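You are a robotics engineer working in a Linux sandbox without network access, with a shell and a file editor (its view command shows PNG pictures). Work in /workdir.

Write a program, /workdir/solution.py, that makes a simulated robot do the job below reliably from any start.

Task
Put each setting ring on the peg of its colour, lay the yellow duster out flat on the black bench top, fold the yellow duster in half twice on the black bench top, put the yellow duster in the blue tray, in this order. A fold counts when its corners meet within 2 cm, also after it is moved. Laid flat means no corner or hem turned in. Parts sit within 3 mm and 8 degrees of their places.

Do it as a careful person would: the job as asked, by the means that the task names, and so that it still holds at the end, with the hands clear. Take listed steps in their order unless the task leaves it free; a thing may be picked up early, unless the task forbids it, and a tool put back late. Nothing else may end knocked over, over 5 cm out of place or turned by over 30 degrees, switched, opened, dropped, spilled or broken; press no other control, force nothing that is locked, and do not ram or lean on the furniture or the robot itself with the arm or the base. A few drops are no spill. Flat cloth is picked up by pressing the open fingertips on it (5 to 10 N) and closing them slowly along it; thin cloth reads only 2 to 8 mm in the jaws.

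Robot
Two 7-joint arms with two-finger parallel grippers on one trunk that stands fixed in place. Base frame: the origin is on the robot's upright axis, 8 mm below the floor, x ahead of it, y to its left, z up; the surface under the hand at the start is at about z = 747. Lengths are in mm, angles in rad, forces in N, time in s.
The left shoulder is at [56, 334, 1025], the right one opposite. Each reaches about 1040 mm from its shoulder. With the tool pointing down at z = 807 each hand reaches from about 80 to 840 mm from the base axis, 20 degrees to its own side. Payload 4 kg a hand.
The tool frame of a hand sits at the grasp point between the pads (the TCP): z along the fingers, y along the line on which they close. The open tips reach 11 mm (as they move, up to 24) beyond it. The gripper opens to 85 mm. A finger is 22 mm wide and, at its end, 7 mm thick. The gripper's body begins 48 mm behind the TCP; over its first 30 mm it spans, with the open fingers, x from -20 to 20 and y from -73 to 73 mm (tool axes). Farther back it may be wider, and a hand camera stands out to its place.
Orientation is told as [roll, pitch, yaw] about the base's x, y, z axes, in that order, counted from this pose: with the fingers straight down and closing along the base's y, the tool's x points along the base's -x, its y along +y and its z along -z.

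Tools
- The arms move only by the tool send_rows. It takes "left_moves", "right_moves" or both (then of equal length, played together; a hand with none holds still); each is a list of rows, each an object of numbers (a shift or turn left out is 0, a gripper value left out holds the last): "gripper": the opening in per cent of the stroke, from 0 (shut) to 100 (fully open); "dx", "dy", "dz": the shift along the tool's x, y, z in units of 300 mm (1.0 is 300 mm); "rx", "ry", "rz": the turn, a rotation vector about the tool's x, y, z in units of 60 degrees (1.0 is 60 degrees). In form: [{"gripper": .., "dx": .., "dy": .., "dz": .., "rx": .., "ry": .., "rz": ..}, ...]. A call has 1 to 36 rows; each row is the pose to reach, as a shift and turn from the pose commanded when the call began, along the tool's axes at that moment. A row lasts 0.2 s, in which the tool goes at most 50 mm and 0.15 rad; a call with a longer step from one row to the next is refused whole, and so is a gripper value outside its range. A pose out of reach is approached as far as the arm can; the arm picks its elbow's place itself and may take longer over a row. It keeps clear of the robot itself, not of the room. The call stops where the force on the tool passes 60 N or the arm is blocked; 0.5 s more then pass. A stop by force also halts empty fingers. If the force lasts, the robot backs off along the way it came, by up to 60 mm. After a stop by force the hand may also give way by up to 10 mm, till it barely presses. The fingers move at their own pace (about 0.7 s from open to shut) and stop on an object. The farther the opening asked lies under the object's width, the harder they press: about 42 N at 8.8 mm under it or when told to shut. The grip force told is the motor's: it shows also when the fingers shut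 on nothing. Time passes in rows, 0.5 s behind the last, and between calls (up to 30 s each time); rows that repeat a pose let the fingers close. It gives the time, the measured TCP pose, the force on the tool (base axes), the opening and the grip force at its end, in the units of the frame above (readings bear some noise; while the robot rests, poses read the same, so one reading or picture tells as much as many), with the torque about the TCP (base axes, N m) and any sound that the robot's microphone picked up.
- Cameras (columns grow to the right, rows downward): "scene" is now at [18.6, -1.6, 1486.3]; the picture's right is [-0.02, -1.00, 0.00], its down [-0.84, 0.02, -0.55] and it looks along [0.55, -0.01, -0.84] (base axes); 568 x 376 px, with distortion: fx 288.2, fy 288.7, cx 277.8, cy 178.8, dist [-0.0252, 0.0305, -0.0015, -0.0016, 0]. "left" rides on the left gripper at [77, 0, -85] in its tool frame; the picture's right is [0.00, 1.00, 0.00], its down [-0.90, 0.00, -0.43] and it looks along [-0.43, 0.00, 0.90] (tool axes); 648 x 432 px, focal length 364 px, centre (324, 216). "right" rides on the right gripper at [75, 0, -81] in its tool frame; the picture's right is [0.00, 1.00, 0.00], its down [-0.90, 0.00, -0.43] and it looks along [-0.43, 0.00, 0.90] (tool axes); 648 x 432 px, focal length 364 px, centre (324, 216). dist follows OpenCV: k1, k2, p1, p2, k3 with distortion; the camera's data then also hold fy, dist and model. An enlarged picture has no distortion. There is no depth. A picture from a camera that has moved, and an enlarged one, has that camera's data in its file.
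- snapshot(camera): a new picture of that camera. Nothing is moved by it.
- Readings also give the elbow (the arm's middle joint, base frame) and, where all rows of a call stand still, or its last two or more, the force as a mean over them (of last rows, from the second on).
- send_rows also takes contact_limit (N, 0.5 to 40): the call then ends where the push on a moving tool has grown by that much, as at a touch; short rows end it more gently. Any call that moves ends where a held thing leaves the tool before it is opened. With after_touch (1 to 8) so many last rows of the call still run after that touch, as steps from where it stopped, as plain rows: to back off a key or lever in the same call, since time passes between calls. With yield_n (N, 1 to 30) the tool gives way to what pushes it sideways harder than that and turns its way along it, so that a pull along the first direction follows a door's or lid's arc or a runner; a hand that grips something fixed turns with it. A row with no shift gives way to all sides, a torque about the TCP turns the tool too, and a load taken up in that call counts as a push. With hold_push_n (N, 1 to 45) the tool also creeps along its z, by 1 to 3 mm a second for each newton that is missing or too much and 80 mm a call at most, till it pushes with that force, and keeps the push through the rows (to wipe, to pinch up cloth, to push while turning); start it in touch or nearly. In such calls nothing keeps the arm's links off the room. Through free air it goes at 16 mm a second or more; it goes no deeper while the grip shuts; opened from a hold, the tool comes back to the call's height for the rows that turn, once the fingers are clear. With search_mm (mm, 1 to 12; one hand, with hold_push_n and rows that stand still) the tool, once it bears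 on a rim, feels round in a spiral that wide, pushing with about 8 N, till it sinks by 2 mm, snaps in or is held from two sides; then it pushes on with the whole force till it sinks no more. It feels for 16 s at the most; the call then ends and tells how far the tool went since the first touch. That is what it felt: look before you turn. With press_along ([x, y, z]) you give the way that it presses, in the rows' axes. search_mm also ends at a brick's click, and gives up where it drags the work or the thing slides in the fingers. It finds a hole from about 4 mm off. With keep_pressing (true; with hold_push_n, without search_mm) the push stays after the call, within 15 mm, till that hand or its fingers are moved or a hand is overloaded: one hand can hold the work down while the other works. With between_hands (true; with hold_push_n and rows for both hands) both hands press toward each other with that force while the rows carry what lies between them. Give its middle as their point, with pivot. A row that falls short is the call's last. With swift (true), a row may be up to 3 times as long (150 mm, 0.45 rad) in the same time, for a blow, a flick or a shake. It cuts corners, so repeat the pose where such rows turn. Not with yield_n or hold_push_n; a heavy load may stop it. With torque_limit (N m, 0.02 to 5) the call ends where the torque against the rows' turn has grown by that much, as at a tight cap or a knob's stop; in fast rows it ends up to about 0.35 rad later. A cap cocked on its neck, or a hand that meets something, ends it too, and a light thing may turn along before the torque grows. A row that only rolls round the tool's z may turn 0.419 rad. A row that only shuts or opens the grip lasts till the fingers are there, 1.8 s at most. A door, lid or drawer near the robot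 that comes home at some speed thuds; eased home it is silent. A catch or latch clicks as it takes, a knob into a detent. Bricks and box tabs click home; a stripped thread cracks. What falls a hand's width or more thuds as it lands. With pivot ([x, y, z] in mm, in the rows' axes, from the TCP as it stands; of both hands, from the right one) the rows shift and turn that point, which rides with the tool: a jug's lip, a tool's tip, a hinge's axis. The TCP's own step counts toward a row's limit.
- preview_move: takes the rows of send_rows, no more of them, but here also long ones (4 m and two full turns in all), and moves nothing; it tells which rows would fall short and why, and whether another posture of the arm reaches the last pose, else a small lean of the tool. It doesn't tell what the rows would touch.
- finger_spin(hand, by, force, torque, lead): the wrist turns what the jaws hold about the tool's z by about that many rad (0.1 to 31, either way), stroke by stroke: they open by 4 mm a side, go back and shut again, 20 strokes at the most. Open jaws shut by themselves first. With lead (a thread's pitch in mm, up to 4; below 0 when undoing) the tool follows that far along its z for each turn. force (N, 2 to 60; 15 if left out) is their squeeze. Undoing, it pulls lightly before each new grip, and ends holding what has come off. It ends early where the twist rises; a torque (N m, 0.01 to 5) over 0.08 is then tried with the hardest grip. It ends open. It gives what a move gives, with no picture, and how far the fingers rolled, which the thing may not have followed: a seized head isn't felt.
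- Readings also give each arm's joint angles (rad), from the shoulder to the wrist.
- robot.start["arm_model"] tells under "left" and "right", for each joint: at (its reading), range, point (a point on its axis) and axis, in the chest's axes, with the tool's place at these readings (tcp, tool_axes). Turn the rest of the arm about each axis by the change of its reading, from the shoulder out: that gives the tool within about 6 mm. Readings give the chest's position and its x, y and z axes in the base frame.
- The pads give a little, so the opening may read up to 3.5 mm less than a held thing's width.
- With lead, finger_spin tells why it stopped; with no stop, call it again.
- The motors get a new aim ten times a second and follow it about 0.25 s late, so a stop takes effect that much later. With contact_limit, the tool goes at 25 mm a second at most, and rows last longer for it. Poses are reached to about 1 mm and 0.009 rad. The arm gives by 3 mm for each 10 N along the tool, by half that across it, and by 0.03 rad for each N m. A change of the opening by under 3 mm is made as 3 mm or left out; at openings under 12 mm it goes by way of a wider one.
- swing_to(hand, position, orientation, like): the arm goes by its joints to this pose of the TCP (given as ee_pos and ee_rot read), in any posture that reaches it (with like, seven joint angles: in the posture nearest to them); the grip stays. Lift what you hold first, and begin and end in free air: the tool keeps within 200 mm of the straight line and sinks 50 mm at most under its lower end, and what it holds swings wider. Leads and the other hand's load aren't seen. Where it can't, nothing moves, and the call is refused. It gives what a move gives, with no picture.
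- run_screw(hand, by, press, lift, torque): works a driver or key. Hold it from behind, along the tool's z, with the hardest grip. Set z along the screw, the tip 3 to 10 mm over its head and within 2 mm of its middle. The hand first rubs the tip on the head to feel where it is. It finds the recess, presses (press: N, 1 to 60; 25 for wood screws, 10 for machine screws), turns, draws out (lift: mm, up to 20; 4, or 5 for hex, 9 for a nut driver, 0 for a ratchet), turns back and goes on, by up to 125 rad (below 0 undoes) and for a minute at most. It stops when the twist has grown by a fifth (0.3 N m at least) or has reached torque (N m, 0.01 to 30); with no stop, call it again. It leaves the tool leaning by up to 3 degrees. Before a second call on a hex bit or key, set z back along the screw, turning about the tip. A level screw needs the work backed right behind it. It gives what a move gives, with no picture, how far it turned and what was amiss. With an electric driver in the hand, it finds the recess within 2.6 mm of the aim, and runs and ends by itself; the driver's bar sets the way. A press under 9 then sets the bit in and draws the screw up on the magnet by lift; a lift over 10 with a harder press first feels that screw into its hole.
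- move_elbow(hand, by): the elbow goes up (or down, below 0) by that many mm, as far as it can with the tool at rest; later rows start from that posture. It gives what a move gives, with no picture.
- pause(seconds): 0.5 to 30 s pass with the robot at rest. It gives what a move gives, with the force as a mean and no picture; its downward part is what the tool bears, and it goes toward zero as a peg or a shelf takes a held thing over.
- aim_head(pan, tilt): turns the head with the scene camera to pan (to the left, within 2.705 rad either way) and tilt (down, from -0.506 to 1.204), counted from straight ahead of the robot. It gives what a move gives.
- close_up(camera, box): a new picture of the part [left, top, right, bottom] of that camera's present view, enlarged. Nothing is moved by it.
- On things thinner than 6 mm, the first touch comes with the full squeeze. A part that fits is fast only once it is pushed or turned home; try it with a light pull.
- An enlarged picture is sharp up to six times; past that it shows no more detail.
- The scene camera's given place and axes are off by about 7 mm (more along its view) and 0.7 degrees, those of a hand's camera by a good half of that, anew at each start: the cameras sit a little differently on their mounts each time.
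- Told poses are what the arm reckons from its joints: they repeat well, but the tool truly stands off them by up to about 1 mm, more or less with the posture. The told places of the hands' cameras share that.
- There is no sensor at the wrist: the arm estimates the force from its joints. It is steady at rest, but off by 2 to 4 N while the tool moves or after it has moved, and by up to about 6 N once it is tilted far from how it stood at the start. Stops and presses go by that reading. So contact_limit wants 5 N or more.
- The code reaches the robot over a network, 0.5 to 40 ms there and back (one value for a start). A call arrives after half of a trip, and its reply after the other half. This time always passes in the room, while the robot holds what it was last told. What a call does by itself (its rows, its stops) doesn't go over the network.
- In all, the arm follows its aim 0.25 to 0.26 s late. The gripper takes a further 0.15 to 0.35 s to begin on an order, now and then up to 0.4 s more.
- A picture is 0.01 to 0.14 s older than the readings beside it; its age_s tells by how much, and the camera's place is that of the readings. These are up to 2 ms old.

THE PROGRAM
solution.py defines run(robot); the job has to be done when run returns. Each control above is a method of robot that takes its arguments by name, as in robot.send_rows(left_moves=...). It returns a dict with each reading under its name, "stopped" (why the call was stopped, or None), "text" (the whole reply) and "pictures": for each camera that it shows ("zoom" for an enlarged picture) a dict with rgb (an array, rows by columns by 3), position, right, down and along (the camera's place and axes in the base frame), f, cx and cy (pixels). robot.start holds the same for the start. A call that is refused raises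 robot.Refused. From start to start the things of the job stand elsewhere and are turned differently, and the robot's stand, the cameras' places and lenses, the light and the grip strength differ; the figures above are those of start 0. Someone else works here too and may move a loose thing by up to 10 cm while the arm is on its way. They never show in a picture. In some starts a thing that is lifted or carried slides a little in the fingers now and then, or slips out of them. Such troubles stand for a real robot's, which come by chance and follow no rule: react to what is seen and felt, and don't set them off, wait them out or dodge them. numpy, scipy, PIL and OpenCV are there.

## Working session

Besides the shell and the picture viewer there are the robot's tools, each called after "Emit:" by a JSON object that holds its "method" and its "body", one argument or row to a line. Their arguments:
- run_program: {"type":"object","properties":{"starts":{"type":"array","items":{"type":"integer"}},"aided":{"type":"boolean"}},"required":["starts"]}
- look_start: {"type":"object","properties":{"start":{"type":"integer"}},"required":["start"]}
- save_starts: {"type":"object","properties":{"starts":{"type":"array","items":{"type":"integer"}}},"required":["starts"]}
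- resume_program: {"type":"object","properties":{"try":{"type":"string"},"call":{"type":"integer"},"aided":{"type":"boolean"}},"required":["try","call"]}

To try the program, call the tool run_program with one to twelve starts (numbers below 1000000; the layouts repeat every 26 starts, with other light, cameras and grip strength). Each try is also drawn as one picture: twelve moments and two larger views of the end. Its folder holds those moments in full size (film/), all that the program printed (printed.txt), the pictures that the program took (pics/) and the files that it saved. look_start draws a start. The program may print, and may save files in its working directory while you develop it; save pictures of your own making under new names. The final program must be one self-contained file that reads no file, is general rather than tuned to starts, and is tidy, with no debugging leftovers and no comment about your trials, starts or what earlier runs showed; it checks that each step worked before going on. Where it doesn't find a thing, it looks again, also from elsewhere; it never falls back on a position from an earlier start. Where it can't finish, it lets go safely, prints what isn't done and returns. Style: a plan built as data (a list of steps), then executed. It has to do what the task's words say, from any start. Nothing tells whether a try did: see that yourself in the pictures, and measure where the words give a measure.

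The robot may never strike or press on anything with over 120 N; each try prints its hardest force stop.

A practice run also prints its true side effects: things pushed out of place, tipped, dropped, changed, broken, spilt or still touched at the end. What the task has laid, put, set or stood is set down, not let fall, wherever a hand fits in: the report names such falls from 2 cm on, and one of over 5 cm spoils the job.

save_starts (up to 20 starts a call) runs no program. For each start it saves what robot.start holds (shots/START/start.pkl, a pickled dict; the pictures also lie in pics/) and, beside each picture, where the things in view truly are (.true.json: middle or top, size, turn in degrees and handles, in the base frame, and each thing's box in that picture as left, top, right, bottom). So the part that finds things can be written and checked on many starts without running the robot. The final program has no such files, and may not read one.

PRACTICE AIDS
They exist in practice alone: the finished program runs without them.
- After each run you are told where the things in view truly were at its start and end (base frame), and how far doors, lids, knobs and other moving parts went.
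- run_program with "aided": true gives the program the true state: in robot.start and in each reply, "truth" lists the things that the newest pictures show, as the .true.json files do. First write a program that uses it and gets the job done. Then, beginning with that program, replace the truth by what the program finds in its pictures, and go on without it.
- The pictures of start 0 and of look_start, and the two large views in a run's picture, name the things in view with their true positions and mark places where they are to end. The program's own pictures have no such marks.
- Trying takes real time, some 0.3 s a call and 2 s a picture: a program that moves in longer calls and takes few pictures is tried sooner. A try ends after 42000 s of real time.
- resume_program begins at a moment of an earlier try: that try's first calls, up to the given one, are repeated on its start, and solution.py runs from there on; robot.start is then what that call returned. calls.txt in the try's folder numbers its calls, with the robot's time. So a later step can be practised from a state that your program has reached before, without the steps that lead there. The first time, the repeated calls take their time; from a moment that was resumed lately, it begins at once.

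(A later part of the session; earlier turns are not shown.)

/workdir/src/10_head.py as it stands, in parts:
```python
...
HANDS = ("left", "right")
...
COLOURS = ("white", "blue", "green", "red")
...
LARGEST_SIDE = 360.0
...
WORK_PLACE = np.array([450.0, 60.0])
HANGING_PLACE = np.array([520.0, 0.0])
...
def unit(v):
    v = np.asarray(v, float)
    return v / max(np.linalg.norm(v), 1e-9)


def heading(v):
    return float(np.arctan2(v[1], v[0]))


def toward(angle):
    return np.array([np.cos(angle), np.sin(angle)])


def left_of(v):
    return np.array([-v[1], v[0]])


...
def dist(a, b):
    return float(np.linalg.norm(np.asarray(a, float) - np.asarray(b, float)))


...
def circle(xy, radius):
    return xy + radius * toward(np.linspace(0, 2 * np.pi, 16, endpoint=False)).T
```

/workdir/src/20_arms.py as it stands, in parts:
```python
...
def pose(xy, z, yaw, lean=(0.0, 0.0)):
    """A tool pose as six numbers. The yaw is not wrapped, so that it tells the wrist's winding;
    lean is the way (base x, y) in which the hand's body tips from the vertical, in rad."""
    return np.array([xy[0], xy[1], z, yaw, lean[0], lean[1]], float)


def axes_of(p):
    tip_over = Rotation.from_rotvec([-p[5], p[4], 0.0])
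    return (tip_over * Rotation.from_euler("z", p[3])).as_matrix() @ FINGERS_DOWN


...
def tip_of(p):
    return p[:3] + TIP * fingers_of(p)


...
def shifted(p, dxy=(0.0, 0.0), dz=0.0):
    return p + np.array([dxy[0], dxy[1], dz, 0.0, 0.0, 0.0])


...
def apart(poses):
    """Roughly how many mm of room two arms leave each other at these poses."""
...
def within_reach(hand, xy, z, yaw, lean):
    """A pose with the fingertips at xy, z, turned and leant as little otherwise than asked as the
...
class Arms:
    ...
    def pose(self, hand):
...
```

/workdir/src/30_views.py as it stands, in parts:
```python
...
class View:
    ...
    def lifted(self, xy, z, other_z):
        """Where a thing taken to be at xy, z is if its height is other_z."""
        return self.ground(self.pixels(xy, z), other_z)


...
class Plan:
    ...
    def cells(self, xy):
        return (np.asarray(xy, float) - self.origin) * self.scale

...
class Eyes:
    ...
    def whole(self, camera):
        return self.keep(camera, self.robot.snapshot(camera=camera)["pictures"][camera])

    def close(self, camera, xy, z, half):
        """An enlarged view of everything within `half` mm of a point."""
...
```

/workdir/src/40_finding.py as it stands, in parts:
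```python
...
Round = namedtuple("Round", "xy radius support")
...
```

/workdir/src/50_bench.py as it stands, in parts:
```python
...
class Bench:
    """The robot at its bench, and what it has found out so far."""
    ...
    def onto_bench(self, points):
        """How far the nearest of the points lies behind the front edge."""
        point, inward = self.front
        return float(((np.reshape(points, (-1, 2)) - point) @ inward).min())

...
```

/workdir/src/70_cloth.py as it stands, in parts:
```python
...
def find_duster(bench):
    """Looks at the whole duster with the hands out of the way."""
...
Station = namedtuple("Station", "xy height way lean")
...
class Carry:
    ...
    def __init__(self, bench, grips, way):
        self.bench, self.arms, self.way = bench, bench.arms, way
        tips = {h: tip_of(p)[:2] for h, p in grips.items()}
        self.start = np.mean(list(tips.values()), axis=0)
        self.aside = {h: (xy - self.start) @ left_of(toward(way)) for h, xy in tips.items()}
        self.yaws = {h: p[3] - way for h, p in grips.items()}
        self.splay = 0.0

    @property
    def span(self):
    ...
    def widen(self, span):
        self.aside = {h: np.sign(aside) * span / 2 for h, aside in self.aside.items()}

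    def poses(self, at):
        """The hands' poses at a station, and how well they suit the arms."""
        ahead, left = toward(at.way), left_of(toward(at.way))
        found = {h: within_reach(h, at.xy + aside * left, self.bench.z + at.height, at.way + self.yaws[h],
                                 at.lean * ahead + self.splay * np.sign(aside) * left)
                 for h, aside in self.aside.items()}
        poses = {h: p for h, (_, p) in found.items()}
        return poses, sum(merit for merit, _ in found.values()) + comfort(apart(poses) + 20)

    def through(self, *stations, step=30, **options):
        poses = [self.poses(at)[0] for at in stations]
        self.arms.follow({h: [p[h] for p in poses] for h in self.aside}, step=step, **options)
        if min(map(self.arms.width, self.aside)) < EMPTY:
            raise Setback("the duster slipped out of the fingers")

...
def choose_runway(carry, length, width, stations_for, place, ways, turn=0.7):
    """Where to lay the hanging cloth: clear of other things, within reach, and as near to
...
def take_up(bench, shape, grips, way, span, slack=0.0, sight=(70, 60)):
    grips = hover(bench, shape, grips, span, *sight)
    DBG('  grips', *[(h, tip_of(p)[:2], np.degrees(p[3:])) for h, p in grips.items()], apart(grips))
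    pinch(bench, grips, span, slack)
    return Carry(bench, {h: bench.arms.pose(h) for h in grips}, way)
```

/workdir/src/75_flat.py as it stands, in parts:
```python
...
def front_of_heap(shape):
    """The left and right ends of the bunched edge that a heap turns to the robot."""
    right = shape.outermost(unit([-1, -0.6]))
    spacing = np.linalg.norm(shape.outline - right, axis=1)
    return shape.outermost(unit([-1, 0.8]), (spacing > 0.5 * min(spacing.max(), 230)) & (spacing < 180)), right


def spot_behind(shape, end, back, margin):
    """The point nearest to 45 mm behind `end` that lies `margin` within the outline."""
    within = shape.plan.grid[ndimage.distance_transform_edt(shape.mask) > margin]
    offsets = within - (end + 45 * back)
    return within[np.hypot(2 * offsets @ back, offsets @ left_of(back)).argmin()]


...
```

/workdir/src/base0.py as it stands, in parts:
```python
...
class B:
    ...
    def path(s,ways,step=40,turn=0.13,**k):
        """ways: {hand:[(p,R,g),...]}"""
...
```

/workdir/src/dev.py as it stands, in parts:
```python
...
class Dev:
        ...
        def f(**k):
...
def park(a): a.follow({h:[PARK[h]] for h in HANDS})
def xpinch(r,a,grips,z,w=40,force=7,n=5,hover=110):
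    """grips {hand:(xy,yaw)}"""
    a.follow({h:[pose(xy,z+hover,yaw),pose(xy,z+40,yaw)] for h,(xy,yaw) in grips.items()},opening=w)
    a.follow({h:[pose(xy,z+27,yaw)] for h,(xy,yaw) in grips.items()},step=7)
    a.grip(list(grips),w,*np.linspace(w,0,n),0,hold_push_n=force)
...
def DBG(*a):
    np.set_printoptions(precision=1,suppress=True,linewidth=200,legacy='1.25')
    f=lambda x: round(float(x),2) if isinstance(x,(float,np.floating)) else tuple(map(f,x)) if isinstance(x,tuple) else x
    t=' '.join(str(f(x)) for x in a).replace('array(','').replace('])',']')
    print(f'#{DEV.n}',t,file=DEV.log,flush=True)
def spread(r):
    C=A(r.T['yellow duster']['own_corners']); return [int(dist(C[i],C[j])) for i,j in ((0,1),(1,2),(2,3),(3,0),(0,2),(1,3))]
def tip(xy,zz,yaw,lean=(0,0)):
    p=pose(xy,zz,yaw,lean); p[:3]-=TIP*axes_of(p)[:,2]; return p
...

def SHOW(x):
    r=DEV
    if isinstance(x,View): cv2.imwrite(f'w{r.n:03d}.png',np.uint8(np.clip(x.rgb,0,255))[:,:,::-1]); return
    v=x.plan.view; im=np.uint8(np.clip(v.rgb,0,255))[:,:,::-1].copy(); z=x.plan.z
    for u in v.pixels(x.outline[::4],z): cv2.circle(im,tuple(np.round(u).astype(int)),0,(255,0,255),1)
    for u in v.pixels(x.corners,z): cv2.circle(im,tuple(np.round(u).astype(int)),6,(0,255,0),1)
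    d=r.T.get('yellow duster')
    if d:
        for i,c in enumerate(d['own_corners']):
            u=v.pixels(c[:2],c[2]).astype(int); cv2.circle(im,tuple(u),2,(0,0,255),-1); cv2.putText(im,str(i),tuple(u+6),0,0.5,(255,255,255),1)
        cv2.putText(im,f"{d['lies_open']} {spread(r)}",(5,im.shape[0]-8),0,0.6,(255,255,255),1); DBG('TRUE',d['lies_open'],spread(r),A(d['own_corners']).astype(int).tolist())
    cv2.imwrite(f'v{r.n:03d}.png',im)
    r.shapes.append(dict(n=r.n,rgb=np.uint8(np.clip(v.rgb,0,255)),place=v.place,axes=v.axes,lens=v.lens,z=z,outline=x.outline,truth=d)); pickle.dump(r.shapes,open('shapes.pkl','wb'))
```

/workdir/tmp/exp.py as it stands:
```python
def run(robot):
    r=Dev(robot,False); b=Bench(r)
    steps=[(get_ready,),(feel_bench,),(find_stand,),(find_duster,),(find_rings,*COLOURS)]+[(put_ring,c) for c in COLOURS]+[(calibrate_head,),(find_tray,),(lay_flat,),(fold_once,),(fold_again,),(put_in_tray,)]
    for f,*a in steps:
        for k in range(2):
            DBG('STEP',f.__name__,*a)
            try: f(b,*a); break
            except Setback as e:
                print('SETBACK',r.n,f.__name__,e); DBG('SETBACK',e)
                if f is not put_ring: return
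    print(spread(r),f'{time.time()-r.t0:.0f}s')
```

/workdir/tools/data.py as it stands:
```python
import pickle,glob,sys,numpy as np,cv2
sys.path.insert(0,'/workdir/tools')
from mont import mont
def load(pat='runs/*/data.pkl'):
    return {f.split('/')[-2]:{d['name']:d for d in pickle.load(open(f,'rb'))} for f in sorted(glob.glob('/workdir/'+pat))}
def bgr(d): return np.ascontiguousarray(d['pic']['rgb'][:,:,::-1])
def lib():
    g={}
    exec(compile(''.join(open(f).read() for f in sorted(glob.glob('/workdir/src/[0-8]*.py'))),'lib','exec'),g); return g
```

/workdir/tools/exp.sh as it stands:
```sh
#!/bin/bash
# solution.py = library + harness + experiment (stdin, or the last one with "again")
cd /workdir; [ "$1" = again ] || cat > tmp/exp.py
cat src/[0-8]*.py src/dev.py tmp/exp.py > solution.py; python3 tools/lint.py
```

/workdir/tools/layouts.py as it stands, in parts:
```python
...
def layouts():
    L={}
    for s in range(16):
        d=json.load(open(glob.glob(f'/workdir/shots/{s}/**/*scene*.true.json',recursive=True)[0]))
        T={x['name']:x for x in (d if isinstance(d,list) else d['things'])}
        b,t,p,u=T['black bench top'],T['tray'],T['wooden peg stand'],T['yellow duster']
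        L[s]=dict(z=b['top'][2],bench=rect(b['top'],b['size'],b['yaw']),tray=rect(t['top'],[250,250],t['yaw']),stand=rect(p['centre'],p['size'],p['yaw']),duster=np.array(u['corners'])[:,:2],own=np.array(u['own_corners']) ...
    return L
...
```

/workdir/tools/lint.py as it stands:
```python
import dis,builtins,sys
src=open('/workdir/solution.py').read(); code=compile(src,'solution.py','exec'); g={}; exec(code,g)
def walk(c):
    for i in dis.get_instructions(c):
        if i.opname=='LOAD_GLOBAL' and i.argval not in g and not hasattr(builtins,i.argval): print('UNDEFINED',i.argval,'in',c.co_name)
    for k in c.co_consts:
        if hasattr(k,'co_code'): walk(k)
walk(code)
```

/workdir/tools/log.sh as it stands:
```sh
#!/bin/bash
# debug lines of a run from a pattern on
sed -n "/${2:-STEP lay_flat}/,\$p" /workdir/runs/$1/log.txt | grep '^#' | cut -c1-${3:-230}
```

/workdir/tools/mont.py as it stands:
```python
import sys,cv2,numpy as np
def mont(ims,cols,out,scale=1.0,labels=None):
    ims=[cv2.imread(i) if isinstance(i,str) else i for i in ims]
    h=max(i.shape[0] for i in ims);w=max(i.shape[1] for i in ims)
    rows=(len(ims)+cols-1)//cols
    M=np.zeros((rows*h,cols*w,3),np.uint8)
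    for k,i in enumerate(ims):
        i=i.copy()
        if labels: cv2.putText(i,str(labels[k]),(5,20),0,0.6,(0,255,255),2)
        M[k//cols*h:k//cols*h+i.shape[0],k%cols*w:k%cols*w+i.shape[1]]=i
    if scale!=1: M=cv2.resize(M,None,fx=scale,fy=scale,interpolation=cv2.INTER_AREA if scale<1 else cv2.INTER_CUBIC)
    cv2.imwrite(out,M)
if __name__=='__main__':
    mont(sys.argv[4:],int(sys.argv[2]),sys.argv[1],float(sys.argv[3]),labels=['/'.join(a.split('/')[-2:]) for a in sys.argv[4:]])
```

View /workdir/tmp/a.png

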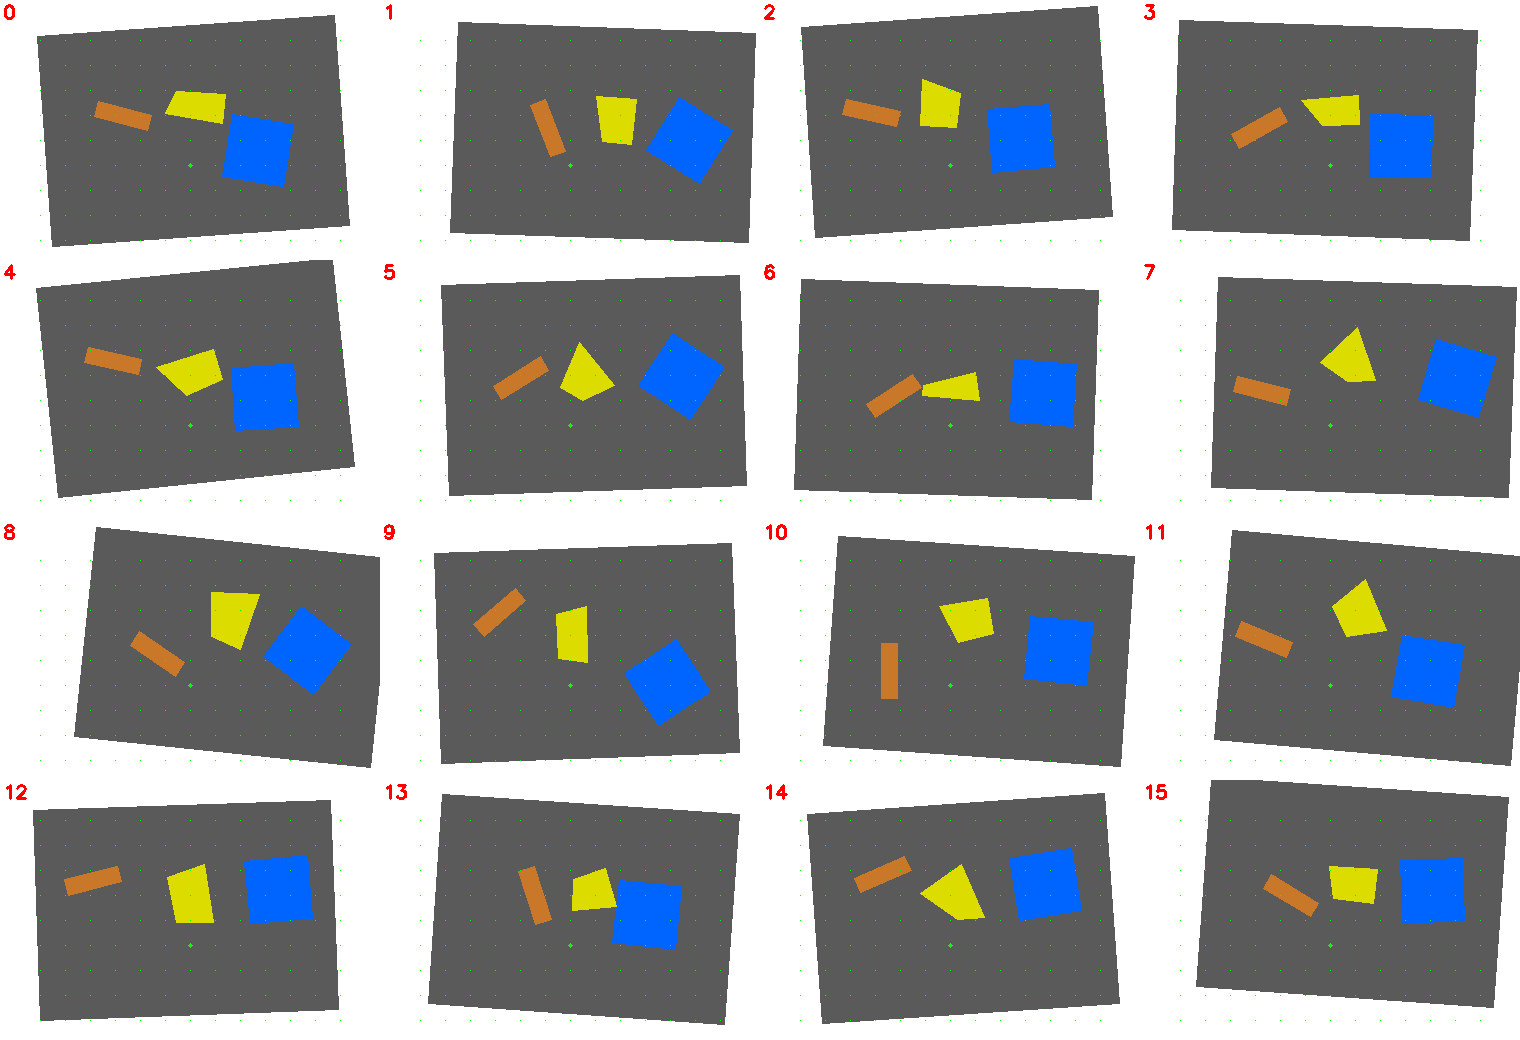

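```bash
cd /workdir && python3 - <<'E'
import re
p='src/70_cloth.py'; s=open(p).read()
s=s.replace('''        self.splay = 0.0

''','''        self.toe = 0.0

''')
s=s.replace('''        found = {h: within_reach(h, at.xy + aside * left, self.bench.z + at.height, at.way + self.yaws[h],
                                 at.lean * ahead + self.splay * np.sign(aside) * left)
                 for h, aside in self.aside.items()}
        poses = {h: p for h, (_, p) in found.items()}
''','''        for splay in np.arange(0, self.splay + 0.01, 0.05):
            found = {h: within_reach(h, at.xy + aside * left, self.bench.z + at.height,
                                     at.way + self.yaws[h] - self.toe * np.sign(aside),
                                     at.lean * ahead + splay * np.sign(aside) * left)
                     for h, aside in self.aside.items()}
            poses = {h: p for h, (_, p) in found.items()}
            if apart(poses) > 6:
                break
''')
s=s.replace("        self.toe = 0.0\n","        self.splay = self.toe = 0.0\n")
open(p,'w').write(s)
p='src/dev.py'; s=open(p).read()
a=s.index('def xpinch'); b=s.index('def DBG')
s=s[:a]+s[b:]
a=s.index('def tip(xy'); b=s.index('def SHOW')
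s=s[:a]+s[b:]
s+='''
KEEP=('z','front','outlines','pegs','ring_hand','head','duster_side','crease','edges')
def save_state(r,b):
    import base64
    d={k:getattr(b,k) for k in KEEP if hasattr(b,k)}; d['pegs']={c:tuple(p) for c,p in b.pegs.items()}; d['errors']=b.eyes.errors
    open(f'state{r.n:03d}.txt','w').write(base64.b64encode(pickle.dumps(d)).decode())
def load_state(r,text):
    import base64
    d=pickle.loads(base64.b64decode(text)); r.start=dict(r.start,pictures={}); b=Bench(r)
    for c,e in d.pop('errors').items(): b.eyes.errors[c][:]=e
    d['pegs']={c:Round(*p) for c,p in d['pegs'].items()}; b.__dict__.update(d)
    for c in ('scene',*HANDS): b.eyes.whole(c)
    return b
def steps_dev(r,b,steps):
    for f,*a in steps:
        for k in range(3):
            DBG('STEP',f.__name__,*a)
            if b.outlines.get('tray') is not None: save_state(r,b)
            try: f(b,*a); break
            except Setback as e:
                print('SETBACK',r.n,f.__name__,e); DBG('SETBACK',e)
                if f is not put_ring: return False
    return True
FIRST=[(get_ready,),(feel_bench,),(find_stand,),(find_duster,),(find_rings,*COLOURS)]+[(put_ring,c) for c in COLOURS]+[(calibrate_head,),(find_tray,)]
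'''
open(p,'w').write(s)
E
tools/exp.sh <<'E'
def lay_flat(bench):
    shape=find_duster(bench)
    left, right = front_of_heap(shape)
    across = unit(left - right)
    way, span = heading(-left_of(across)), 56
    spots = [spot_behind(shape, end, toward(way), 19) for end in (left, right)]
    splay = np.clip((150 - dist(*spots)) / 160, 0, 0.55)
    grips = {}
    for hand, xy, side in zip(HANDS, spots, (1, -1)):
        p = within_reach(hand, xy, bench.z, way + np.pi, side * splay * across)[1]
        grips[hand] = shifted(p, dz=np.abs(axes_of(p)[2, :2]) @ [11, span / 2 + 5])
    carry = take_up(bench, shape, grips, heading(left_of(spots[1] - spots[0])), span)
    carry.splay = 0.7
    hanging = Station(HANGING_PLACE, 380, 0, 0)
    carry.through(Station(carry.start, 70, carry.way, 0), step=20)
    carry.through(Station((carry.start + HANGING_PLACE) / 2, 280, carry.way / 2, 0), hanging)
    carry.widen(220)
    carry.through(hanging, step=3, contact_limit=6)
    carry.widen(dist(*(tip_of(bench.arms.pose(h)) for h in HANDS)) - 10)
    DBG('  span', carry.span)
    def over_the_edge(middle, way):
        end = middle + (LARGEST_SIDE / 2 - 40) * toward(way)
        start = end - (bench.onto_bench(end) + 30) / (bench.front[1] @ toward(way)) * toward(way)
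        return [Station(start, 380, way, 0), Station(start, 220, way, 0),
                Station(end - 40 * toward(way), 45, way, 0), Station(end, 30, way, 0)]
    stations = choose_runway(carry, LARGEST_SIDE, LARGEST_SIDE - 30, over_the_edge, WORK_PLACE, [heading(bench.front[1])])
    for toe in (0.7,0.0,-0.6):
        carry.toe=toe
        carry.through(hanging)
        SHOW(bench.eyes.close("scene", HANGING_PLACE, bench.z + 230, 200))
        carry.through(*stations)
        SHOW(bench.eyes.close("scene", stations[-1].xy-[110,0], bench.z, 220)); DBG('toe',toe,spread(DEV))
        carry.through(stations[-1]._replace(height=200),hanging)
def run(robot):
    r=Dev(robot,False); b=Bench(r)
    steps_dev(r,b,FIRST+[(lay_flat,)])
    print(spread(r),f'{time.time()-r.t0:.0f}s')
E
```

```text
(no output)
```

Emit:
{"method": "run_program", "body": {
  "starts": [0,4,5,7],
  "aided": true
}}

```text
start 0: the program ran to its end; ended at 217 s after 126 calls; force stops 0; side effects: gc cloth is still touched; picture: runs/039_start0/film.png
truly, at the start (base frame, mm): wooden peg stand middle [696.0, 267.0, 766.0], turned 75.0 degrees; white-banded setting ring middle [662.0, 454.0, 754.0], turned 118.0 degrees; blue-banded setting ring middle [471.0, 411.0, 754.0], turned -167.0 degrees; green-banded setting ring middle [348.0, 120.0, 754.0], turned -132.0 degrees; red-banded setting ring middle [406.0, 462.0, 754.0], turned -8.0 degrees; yellow duster middle [745.0, -39.0, 770.0], its own corners [[665.0, 9.0, 748.0], [665.0, -128.0, 748.0], [812.0, -10.0, 774.0], [707.0, 97.0, 748.0]], 23% lying open; black bench top top [636.0, -14.0, 747.0], turned -86.0 degrees; tray top [559.0, -272.0, 751.0], turned -99.0 degrees; blue tray middle [559.0, -272.0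, 760.0], turned -99.0 degrees
truly, at the end (base frame, mm): wooden peg stand middle [694.0, 266.0, 766.0], turned 75.0 degrees; white-banded setting ring middle [672.0, 184.0, 772.0], turned 145.0 degrees; blue-banded setting ring middle [685.0, 232.0, 772.0], turned -141.0 degrees; green-banded setting ring middle [699.0, 285.0, 772.0], turned -65.0 degrees; red-banded setting ring middle [715.0, 343.0, 772.0], turned 1.0 degrees; yellow duster middle [533.0, -16.0, 1026.0], its own corners [[473.0, 85.0, 1143.0], [499.0, -75.0, 1131.0], [481.0, -92.0, 879.0], [494.0, 105.0, 887.0]], 13% lying open; black bench top top [636.0, -14.0, 747.0], turned -86.0 degrees; tray top [559.0, -272.0, 751.0], turned -99.0 degrees; blue tray middle [559.0, -272.0, 760.0], turned -99.0 degrees
[162, 254, 197, 257, 319, 302] 656s

start 4: the program ran to its end; ended at 211 s after 129 calls; force stops 0; side effects: gc cloth is still touched; picture: runs/039_start4/film.png
truly, at the start (base frame, mm): wooden peg stand middle [756.0, 307.0, 758.0], turned -103.0 degrees; white-banded setting ring middle [636.0, 167.0, 746.0], turned 34.0 degrees; blue-banded setting ring middle [582.0, 121.0, 746.0], turned -87.0 degrees; green-banded setting ring middle [509.0, 41.0, 746.0], turned 97.0 degrees; red-banded setting ring middle [538.0, 317.0, 746.0], turned -87.0 degrees; yellow duster middle [734.0, -12.0, 760.0], its own corners [[618.0, 13.0, 740.0], [682.0, -128.0, 740.0], [766.0, 18.0, 796.0], [691.0, 137.0, 761.0]], 22% lying open; black bench top top [691.0, -23.0, 739.0], turned -84.0 degrees; tray top [611.0, -299.0, 743.0], turned -86.0 degrees; blue tray middle [611.0, -299.0, 751.0], turned -86.0 degrees
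truly, at the end (base frame, mm): wooden peg stand middle [756.0, 306.0, 758.0], turned -103.0 degrees; white-banded setting ring middle [775.0, 389.0, 764.0], turned 96.0 degrees; blue-banded setting ring middle [764.0, 340.0, 764.0], turned -24.0 degrees; green-banded setting ring middle [752.0, 286.0, 764.0], turned 165.0 degrees; red-banded setting ring middle [738.0, 228.0, 764.0], turned -53.0 degrees; yellow duster middle [534.0, -8.0, 1018.0], its own corners [[468.0, 59.0, 1113.0], [485.0, -88.0, 1121.0], [481.0, -105.0, 870.0], [499.0, 157.0, 877.0]], 14% lying open; black bench top top [691.0, -23.0, 739.0], turned -84.0 degrees; tray top [611.0, -299.0, 743.0], turned -86.0 degrees
[148, 251, 262, 257, 293, 346] 641s

start 5: the program ran to its end; ended at 290 s after 168 calls; force stops 0; side effects: gc cloth is still touched; picture: runs/039_start5/film.png
truly, at the start (base frame, mm): wooden peg stand middle [687.0, 196.0, 768.0], turned 122.0 degrees; white-banded setting ring middle [386.0, 174.0, 756.0], turned -158.0 degrees; blue-banded setting ring middle [613.0, -3.0, 756.0], turned -176.0 degrees; green-banded setting ring middle [560.0, 192.0, 756.0], turned -94.0 degrees; red-banded setting ring middle [574.0, 353.0, 756.0], turned 134.0 degrees; yellow duster middle [712.0, -58.0, 767.0], its own corners [[628.0, -46.0, 750.0], [660.0, -179.0, 749.0], [759.0, -29.0, 749.0], [649.0, 37.0, 749.0]], 25% lying open; black bench top top [658.0, -97.0, 749.0], turned -88.0 degrees; tray top [694.0, -447.0, 753.0], turned -123.0 degrees; blue tray middle [694.0, -447.0, 761.0], turned -123.0 degrees
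truly, at the end (base frame, mm): wooden peg stand middle [686.0, 202.0, 768.0], turned 121.0 degrees; white-banded setting ring middle [730.0, 129.0, 774.0], turned -154.0 degrees; blue-banded setting ring middle [704.0, 172.0, 774.0], turned 108.0 degrees; green-banded setting ring middle [675.0, 219.0, 774.0], turned -96.0 degrees; red-banded setting ring middle [644.0, 271.0, 774.0], turned 118.0 degrees; yellow duster middle [526.0, 21.0, 1091.0], its own corners [[436.0, 70.0, 1032.0], [496.0, -105.0, 1112.0], [478.0, 61.0, 944.0], [490.0, 124.0, 1126.0]], 21% lying open; black bench top top [658.0, -97.0, 749.0], turned -88.0 degrees; tray top [694.0, -447.0, 753.0], turned -123.0 degrees
SETBACK 36 put_ring the white ring is no longer where it was seen
SETBACK 43 put_ring the white ring is no longer where it was seen
SETBACK 62 put_ring the white ring is not seen on its peg
SETBACK 70 put_ring the peg stand is no longer where it was seen
SETBACK 71 put_ring stopped in row 14 (left hand): the held thing left the tool; the commanded pose is now the measured one
[201, 236, 192, 121, 97, 229] 815s

start 7: the program ran to its end; ended at 215 s after 130 calls; force stops 0; side effects: gc cloth is still touched; picture: runs/039_start7/film.png
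truly, at the start (base frame, mm): wooden peg stand middle [637.0, 271.0, 764.0], turned 76.0 degrees; white-banded setting ring middle [523.0, -99.0, 752.0], turned 31.0 degrees; blue-banded setting ring middle [463.0, 214.0, 752.0], turned 151.0 degrees; green-banded setting ring middle [651.0, 96.0, 752.0], turned 114.0 degrees; red-banded setting ring middle [400.0, 47.0, 752.0], turned 10.0 degrees; yellow duster middle [773.0, -85.0, 763.0], its own corners [[706.0, -46.0, 746.0], [678.0, -180.0, 746.0], [849.0, -76.0, 746.0], [750.0, 38.0, 746.0]], 26% lying open; black bench top top [650.0, -135.0, 745.0], turned -92.0 degrees; tray top [686.0, -510.0, 749.0], turned -107.0 degrees
truly, at the end (base frame, mm): wooden peg stand middle [636.0, 270.0, 764.0], turned 76.0 degrees; white-banded setting ring middle [616.0, 187.0, 770.0], turned 117.0 degrees; blue-banded setting ring middle [628.0, 235.0, 770.0], turned -156.0 degrees; green-banded setting ring middle [641.0, 289.0, 770.0], turned 171.0 degrees; red-banded setting ring middle [654.0, 347.0, 770.0], turned 80.0 degrees; yellow duster middle [537.0, -11.0, 1025.0], its own corners [[496.0, 54.0, 1116.0], [500.0, -85.0, 1132.0], [489.0, -126.0, 876.0], [481.0, 138.0, 883.0]], 14% lying open; black bench top top [650.0, -135.0, 745.0], turned -92.0 degrees; tray top [686.0, -510.0, 749.0], turned -107.0 degrees
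SETBACK 64 put_ring the green ring is no longer where it was seen
[139, 259, 264, 248, 300, 334] 662s
```

```bash
cd /workdir && for s in 0 4 5 7; do echo == $s; tools/log.sh 039_start$s | grep -E 'pinch|span|toe'; done; F=""; for s in 0 4 5 7; do F="$F $(ls runs/039_start$s/v*.png | tail -1) $(ls runs/039_start$s/w*.png)"; done; python3 tools/mont.py tmp/a.png 7 0.5 $F; sed -n '/STEP put_ring white/,/STEP put_ring green/p' runs/039_start5/log.txt | cut -c1-170 | grep -v -E 'snapshot|close_up' | head -70
```

```text
== 0
#107   pinch [2.3, 4.4]
#110   span 149.74
#114 toe 0.7 [214, 197, 232, 170, 266, 310]
#120 toe 0.0 [198, 191, 241, 182, 273, 300]
#125 toe -0.6 [160, 198, 229, 195, 243, 302]
== 4
#110   pinch [2.8, 7.6]
#113   span 159.48
#117 toe 0.7 [231, 198, 166, 135, 243, 268]
#123 toe 0.0 [207, 176, 235, 147, 238, 303]
#128 toe -0.6 [149, 161, 235, 190, 212, 295]
== 5
#150   pinch [5.1, 7.4]
#153   span 209.62
#157 toe 0.7 [190, 246, 172, 116, 81, 259]
#162 toe 0.0 [199, 231, 154, 100, 68, 256]
#167 toe -0.6 [205, 214, 147, 108, 39, 232]
== 7
#112   pinch [2.9, 5.5]
#115   span 159.33
#119 toe 0.7 [186, 193, 232, 186, 249, 310]
#124 toe 0.0 [167, 190, 344, 194, 295, 318]
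#129 toe -0.6 [143, 199, 351, 217, 305, 306]
#32 STEP put_ring white
>> 33 send_ 9 2s t64.4 | l [382.4, 175.2, 869.6] y154 F[-0.6, 0.2, -0.5] w42.1 e296 j-0.1
>> 35 send_ 4 1s t66.0 | l [382.5, 174.6, 805.3] y154 F[2.2, -0.3, -1.4] w42.1 e261 j-0.2
#36 SETBACK the white ring is no longer where it was seen
#36 STEP put_ring white
>> 37 send_ 10 2s t68.8 | l [330.6, 401.2, 1029.4] y180 F[1.0, 1.4, -2.6] w42.1 e333 j0.3
>> 40 send_ 9 2s t72.1 | l [382.2, 174.2, 870.3] y154 F[1.2, 2.6, -1.7] w42.1 e298 j-0.1
>> 42 send_ 4 1s t73.7 | l [382.9, 175.3, 804.9] y154 F[1.3, 1.1, -1.2] w42.1 e267 j-0.2
#43 SETBACK the white ring is no longer where it was seen
#43 STEP put_ring white
>> 44 send_ 10 2s t76.7 | l [330.0, 399.4, 1031.2] y-180 F[1.0, -1.6, -0.9] w42.1 e333 j0.2
>> 47 send_ 9 2s t79.9 | l [381.6, 174.7, 869.9] y155 F[2.0, 0.3, -1.9] w42.1 e299 j-0.1
>> 49 send_ 4 1s t81.5 | l [383.7, 174.8, 806.5] y154 F[0.4, 2.0, -2.6] w42.1 e266 j-0.2
#50 white ([386.6, 172.9], 12.69, 3.06, 'white') (0.2, 2.69, 2.74)
>> 51 send_ 7 2s t83.7 | l [384.1, 173.9, 775.9] y154 F[0.7, 1.7, -0.8] w42.1 e245 j-0.2
>> 52 send_ 3 2s t85.4 | l [384.0, 174.2, 775.9] y154 F[1.84, 1.48, -1.3] w25.7 e243 j-0.2
#52 width 25.7
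>> 53 send_ 14 4s t88.8 | l [707.9, 133.4, 821.7] y157 F[0.9, 1.4, -1.9] w25.7 e262 j0.0
#54 held [ 1.4 -1. ] -0.87 0.88 disc [ 0.3 -0.6] -0.02 1.0
>> 55 send_ 2 1s t89.8 | l [729.2, 124.9, 817.1] y157 F[0.3, 0.8, -1.0] w25.7 e255 j0.0
>> 56 send_ 1 1s t90.5 | l [728.5, 125.3, 817.6] y157 F[0.7, 1.4, -0.8] w25.7 e255 j0.0
>> 57 send_ 1 1s t91.2 | l [728.7, 125.1, 816.8] y157 F[0.9, 1.3, -0.3] w25.7 e255 j0.0
>> 58 send_ 9 3s t93.5 | l [729.0, 124.7, 797.9] y157 F[-0.5, 2.2, 3.5] w25.7 e254 j0.0
#58 slide [ 0.4 -0.1  4. ] [-0.5  2.2  3.5]
>> 59 send_ 3 29s t110.3 | l [729.8, 128.0, 792.7] y157 F[0.17, 1.05, 6.62] w25.7 e255 j0.0 the left tool went since the first touch: [0.7, 3.5, -5.4]
#59 search [ 1.2  3.2 -1.2] [0.2 1.1 6.6]
>> 60 send_ 1 2s t111.8 | l [729.4, 128.1, 792.5] y157 F[0.13, 0.69, -1.6] w35.5 e255 j0.0
>> 61 send_ 3 1s t112.9 | l [729.0, 127.9, 831.8] y157 F[1.0, 0.0, -3.3] w35.5 e258 j0.0
#62 sits white [-0.9  3.4] -0.18 0.95
#62 SETBACK the white ring is not seen on its peg
#62 STEP put_ring blue
>> 63 send_ 8 2s t115.5 | l [610.2, -3.1, 869.3] y155 F[1.6, 1.7, -0.8] w45.6 e182 j-0.2
>> 65 send_ 4 1s t117.1 | l [611.1, -2.9, 805.1] y154 F[0.5, -0.4, -1.0] w45.6 e174 j-0.2
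#66 blue ([613.1,  -4.2], 14.66, 4.17, 'blue') (0.1, 2.7, 2.79)
>> 67 send_ 6 2s t119.1 | l [611.5, -3.9, 775.5] y154 F[1.9, 0.9, -2.3] w45.6 e168 j-0.2
>> 68 send_ 3 2s t121.0 | l [611.4, -3.9, 775.5] y154 F[1.85, 0.87, -2.25] w29.6 e168 j-0.2
#68 width 29.6
>> 69 send_ 14 3s t124.3 | l [683.3, 174.4, 820.8] y160 F[2.3, 1.5, -2.3] w29.6 e274 j0.0
#70 held [-0.1 -0.4] -0.08 0.78 disc [-0.9  4.2] 0.07 0.97
#70 SETBACK the peg stand is no longer where it was seen
#70 STEP put_ring blue
>> 71 send_ 14 4s t127.8 | l [328.6, 399.4, 1029.1] y-180 F[2.0, 1.7, -0.2] w19.5 e331 j0.3 heard: thud stopped in row 14 (left hand): the held thing left the tool; the c
#71 SETBACK stopped in row 14 (left hand): the held thing left the tool; the commanded pose is now the measured one
#71 STEP put_ring blue
>> 74 send_ 13 2s t131.3 | l [708.0, 194.9, 929.2] y168 F[-0.2, 0.8, -2.2] w19.5 e284 j-0.0
>> 76 send_ 13 2s t134.8 | l [625.1, 234.9, 877.4] y-106 F[0.3, 2.8, -1.2] w19.5 e253 j-1.3
>> 78 send_ 13 3s t138.4 | l [688.4, 261.3, 881.2] y173 F[1.9, 1.9, -0.3] w19.5 e316 j-0.0
>> 80 send_ 5 1s t140.4 | l [662.5, 142.7, 881.3] y163 F[0.4, 2.1, -0.6] w19.5 e264 j-0.1
>> 82 send_ 13 2s t143.9 | l [622.1, 185.5, 878.7] y82 F[-0.8, 0.0, -1.6] w19.5 e338 j1.2
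>> 84 move_ 0 1s t145.9 | l [622.1, 185.5, 878.8] y82 F[-0.1, 0.1, -1.3] w19.5 e325 j1.2 left hand out of reach, approached as far as the arm can: row 1
>> 85 send_ 15 3s t149.4 | l [330.1, 400.1, 1029.7] y-180 F[0.9, 1.2, -1.6] w19.5 e330 j0.3
>> 88 send_ 21 4s t155.7 | l [293.4, 410.5, 870.1] y-29 F[1.3, 2.6, -0.6] w45.6 e350 j-2.4
>> 90 send_ 4 1s t157.4 | l [295.9, 411.8, 805.8] y-29 F[0.4, 1.8, 0.1] w45.6 e365 j-2.4
#91 blue ([293.7, 413. ], 14.88, 4.01, 'blue') (0.1, 5.78, 2.8)
>> 92 send_ 7 2s t159.7 | l [295.2, 412.8, 775.0] y-29 F[1.4, 1.7, 0.5] w45.6 e373 j-2.4
>> 93 send_ 3 2s t161.4 | l [295.1, 412.7, 775.0] y-29 F[1.42, 1.62, 0.57] w29.6 e373 j-2.4
#93 width 29.6
>> 94 send_ 25 7s t166.9 | l [683.9, 179.4, 821.1] y161 F[1.5, 1.8, -2.7] w29.6 e364 j-0.3
#95 held [ 1.  -0.7] -0.55 0.88 disc [-0.2 -0. ] 0.07 0.97
>> 96 send_ 2 1s t167.9 | l [703.0, 170.3, 815.0] y160 F[-0.2, 2.5, -3.2] w29.6 e349 j-0.3
>> 97 send_ 1 1s t168.7 | l [702.8, 171.7, 816.3] y161 F[-0.4, 2.0, -2.1] w29.6 e352 j-0.3
>> 98 send_ 1 1s t169.4 | l [703.0, 170.8, 816.4] y161 F[0.1, 2.2, -2.3] w29.6 e351 j-0.3
>> 99 send_ 1 1s t170.1 | l [702.8, 172.2, 816.0] y161 F[1.8, 1.2, -1.0] w29.6 e353 j-0.3
>> 100 send_ 10 4s t172.6 | l [703.2, 170.5, 795.1] y161 F[1.3, 2.4, 1.7] w29.6 e350 j-0.3
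#100 slide [ 0.2 -0.7  2.1] [1.3 2.4 1.7]
>> 101 send_ 1 1s t173.7 | l [703.1, 170.7, 792.7] y161 F[1.08, 1.8, 0.55] w40.2 e350 j-0.3
>> 102 send_ 3 1s t174.8 | l [703.4, 171.0, 838.5] y161 F[1.9, 2.8, -0.6] w40.2 e352 j-0.3
#103 sits blue [-1.  -0.3] -0.12 1.0
#103 STEP put_ring green
```

View /workdir/tmp/a.png

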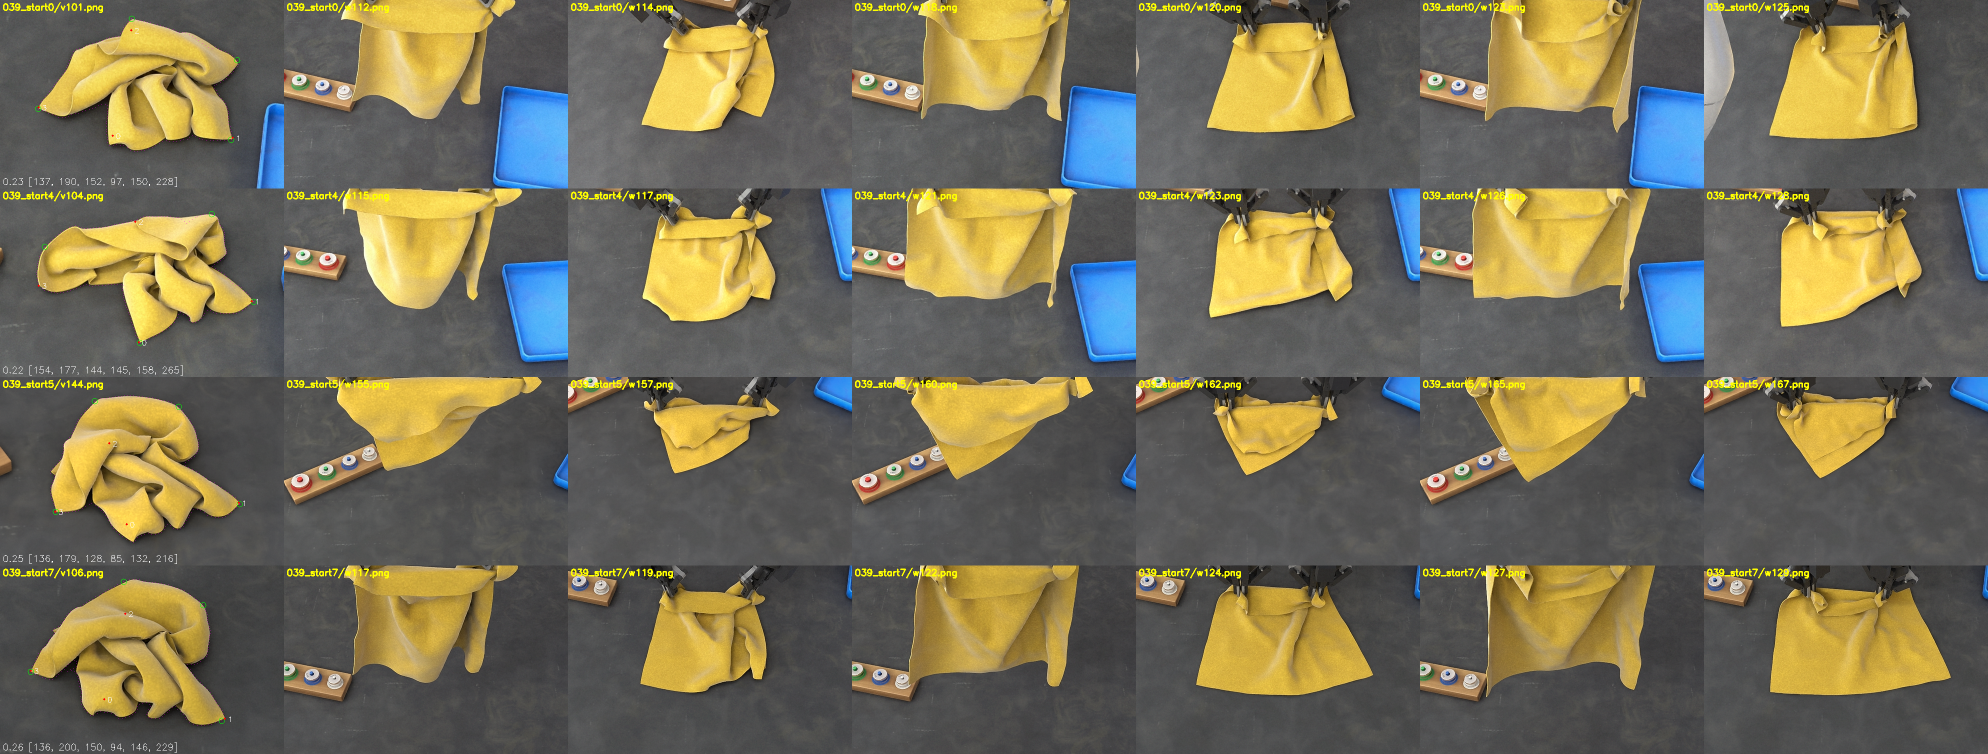

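```bash
cd /workdir && ls runs/*/data.pkl | head -30; python3 - <<'E'
import sys; sys.path.insert(0,'tools')
from data import *
D=load()
for k,v in list(D.items())[:2]: print(k,list(v), list(list(v.values())[0]))
E
ls tools tmp | head -80
```

```text
runs/027_start0/data.pkl
runs/027_start1/data.pkl
runs/027_start2/data.pkl
runs/027_start4/data.pkl
runs/027_start5/data.pkl
runs/027_start6/data.pkl
runs/027_start7/data.pkl
runs/027_start8/data.pkl
027_start0 ['scene', 'zleft', 'zright', 'z_white-banded setting ring', 'z_blue-banded setting ring', 'z_green-banded setting ring', 'z_red-banded setting ring', 'z_wooden peg stand', 'z_yellow duster', 'stand0', 'stand1', 'stand2', 'stand3', 'h_white-banded setting ring', 'h_blue-banded setting ring', 'h_green-banded setting ring', 'h_red-banded setting ring', 'heap'] ['name', 'pic', 'truth', 'pos', 'axes']
027_start1 ['scene', 'zleft', 'zright', 'z_white-banded setting ring', 'z_blue-banded setting ring', 'z_green-banded setting ring', 'z_red-banded setting ring', 'z_wooden peg stand', 'z_yellow duster', 'stand0', 'stand1', 'stand2', 'stand3', 'h_white-banded setting ring', 'h_blue-banded setting ring', 'h_green-banded setting ring', 'h_red-banded setting ring', 'heap'] ['name', 'pic', 'truth', 'pos', 'axes']
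tmp:
a.png
b.png
b083.png
e1.py
e2.py
e3.py
exp.py
f2.py
h_027_start0.png
h_027_start1.png
h_027_start2.png
h_027_start4.png
h_027_start5.png
h_027_start6.png
h_027_start7.png
h_027_start8.png
keel.py
t1.py
t2.py

tools:
data.py
exp.sh
last.sh
layouts.py
lint.py
log.sh
mont.py
```

```bash
cd /workdir && python3 - <<'E'
import sys; sys.path.insert(0,'tools')
from data import *
from layouts import layouts
g=lib(); D=load(); L=layouts(); ims=[]
for s in range(16):
    k=f'027_start{s}'
    pic=D[k]['z_yellow duster']['pic'] if k in D else pickle.load(open(f'shots/{s}/start.pkl','rb'))['pictures']['scene']
    v=g['View'](pic,np.eye(3),np.zeros(6)); l=L[s]; mid=l['duster'].mean(0)+[25,0]
    p=g['Plan'](v,mid,165,l['z'],0.85)
    im=np.uint8(np.clip(p.rgb,0,255))[:,:,::-1].transpose(1,0,2)[::-1,::-1].copy(); n=len(im)
    for i,c in enumerate(l['own']):
        xy=v.lifted(c[:2],c[2],l['z']); u=p.cells(xy); u=(int(n-1-u[1]),int(n-1-u[0])); cv2.circle(im,u,3,(0,0,255),-1); cv2.putText(im,f"{i}:{c[2]-l['z']:.0f}",(u[0]+4,u[1]+12),0,0.4,(255,255,255),1)
    cv2.putText(im,str(s),(3,18),0,0.6,(0,0,255),2); ims.append(im)
ims+= [ims[0]*0]*2
cv2.imwrite('tmp/a.png',np.vstack([np.hstack(ims[i:i+6]) for i in range(0,18,6)]))
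E
```

```text
(no output)
```

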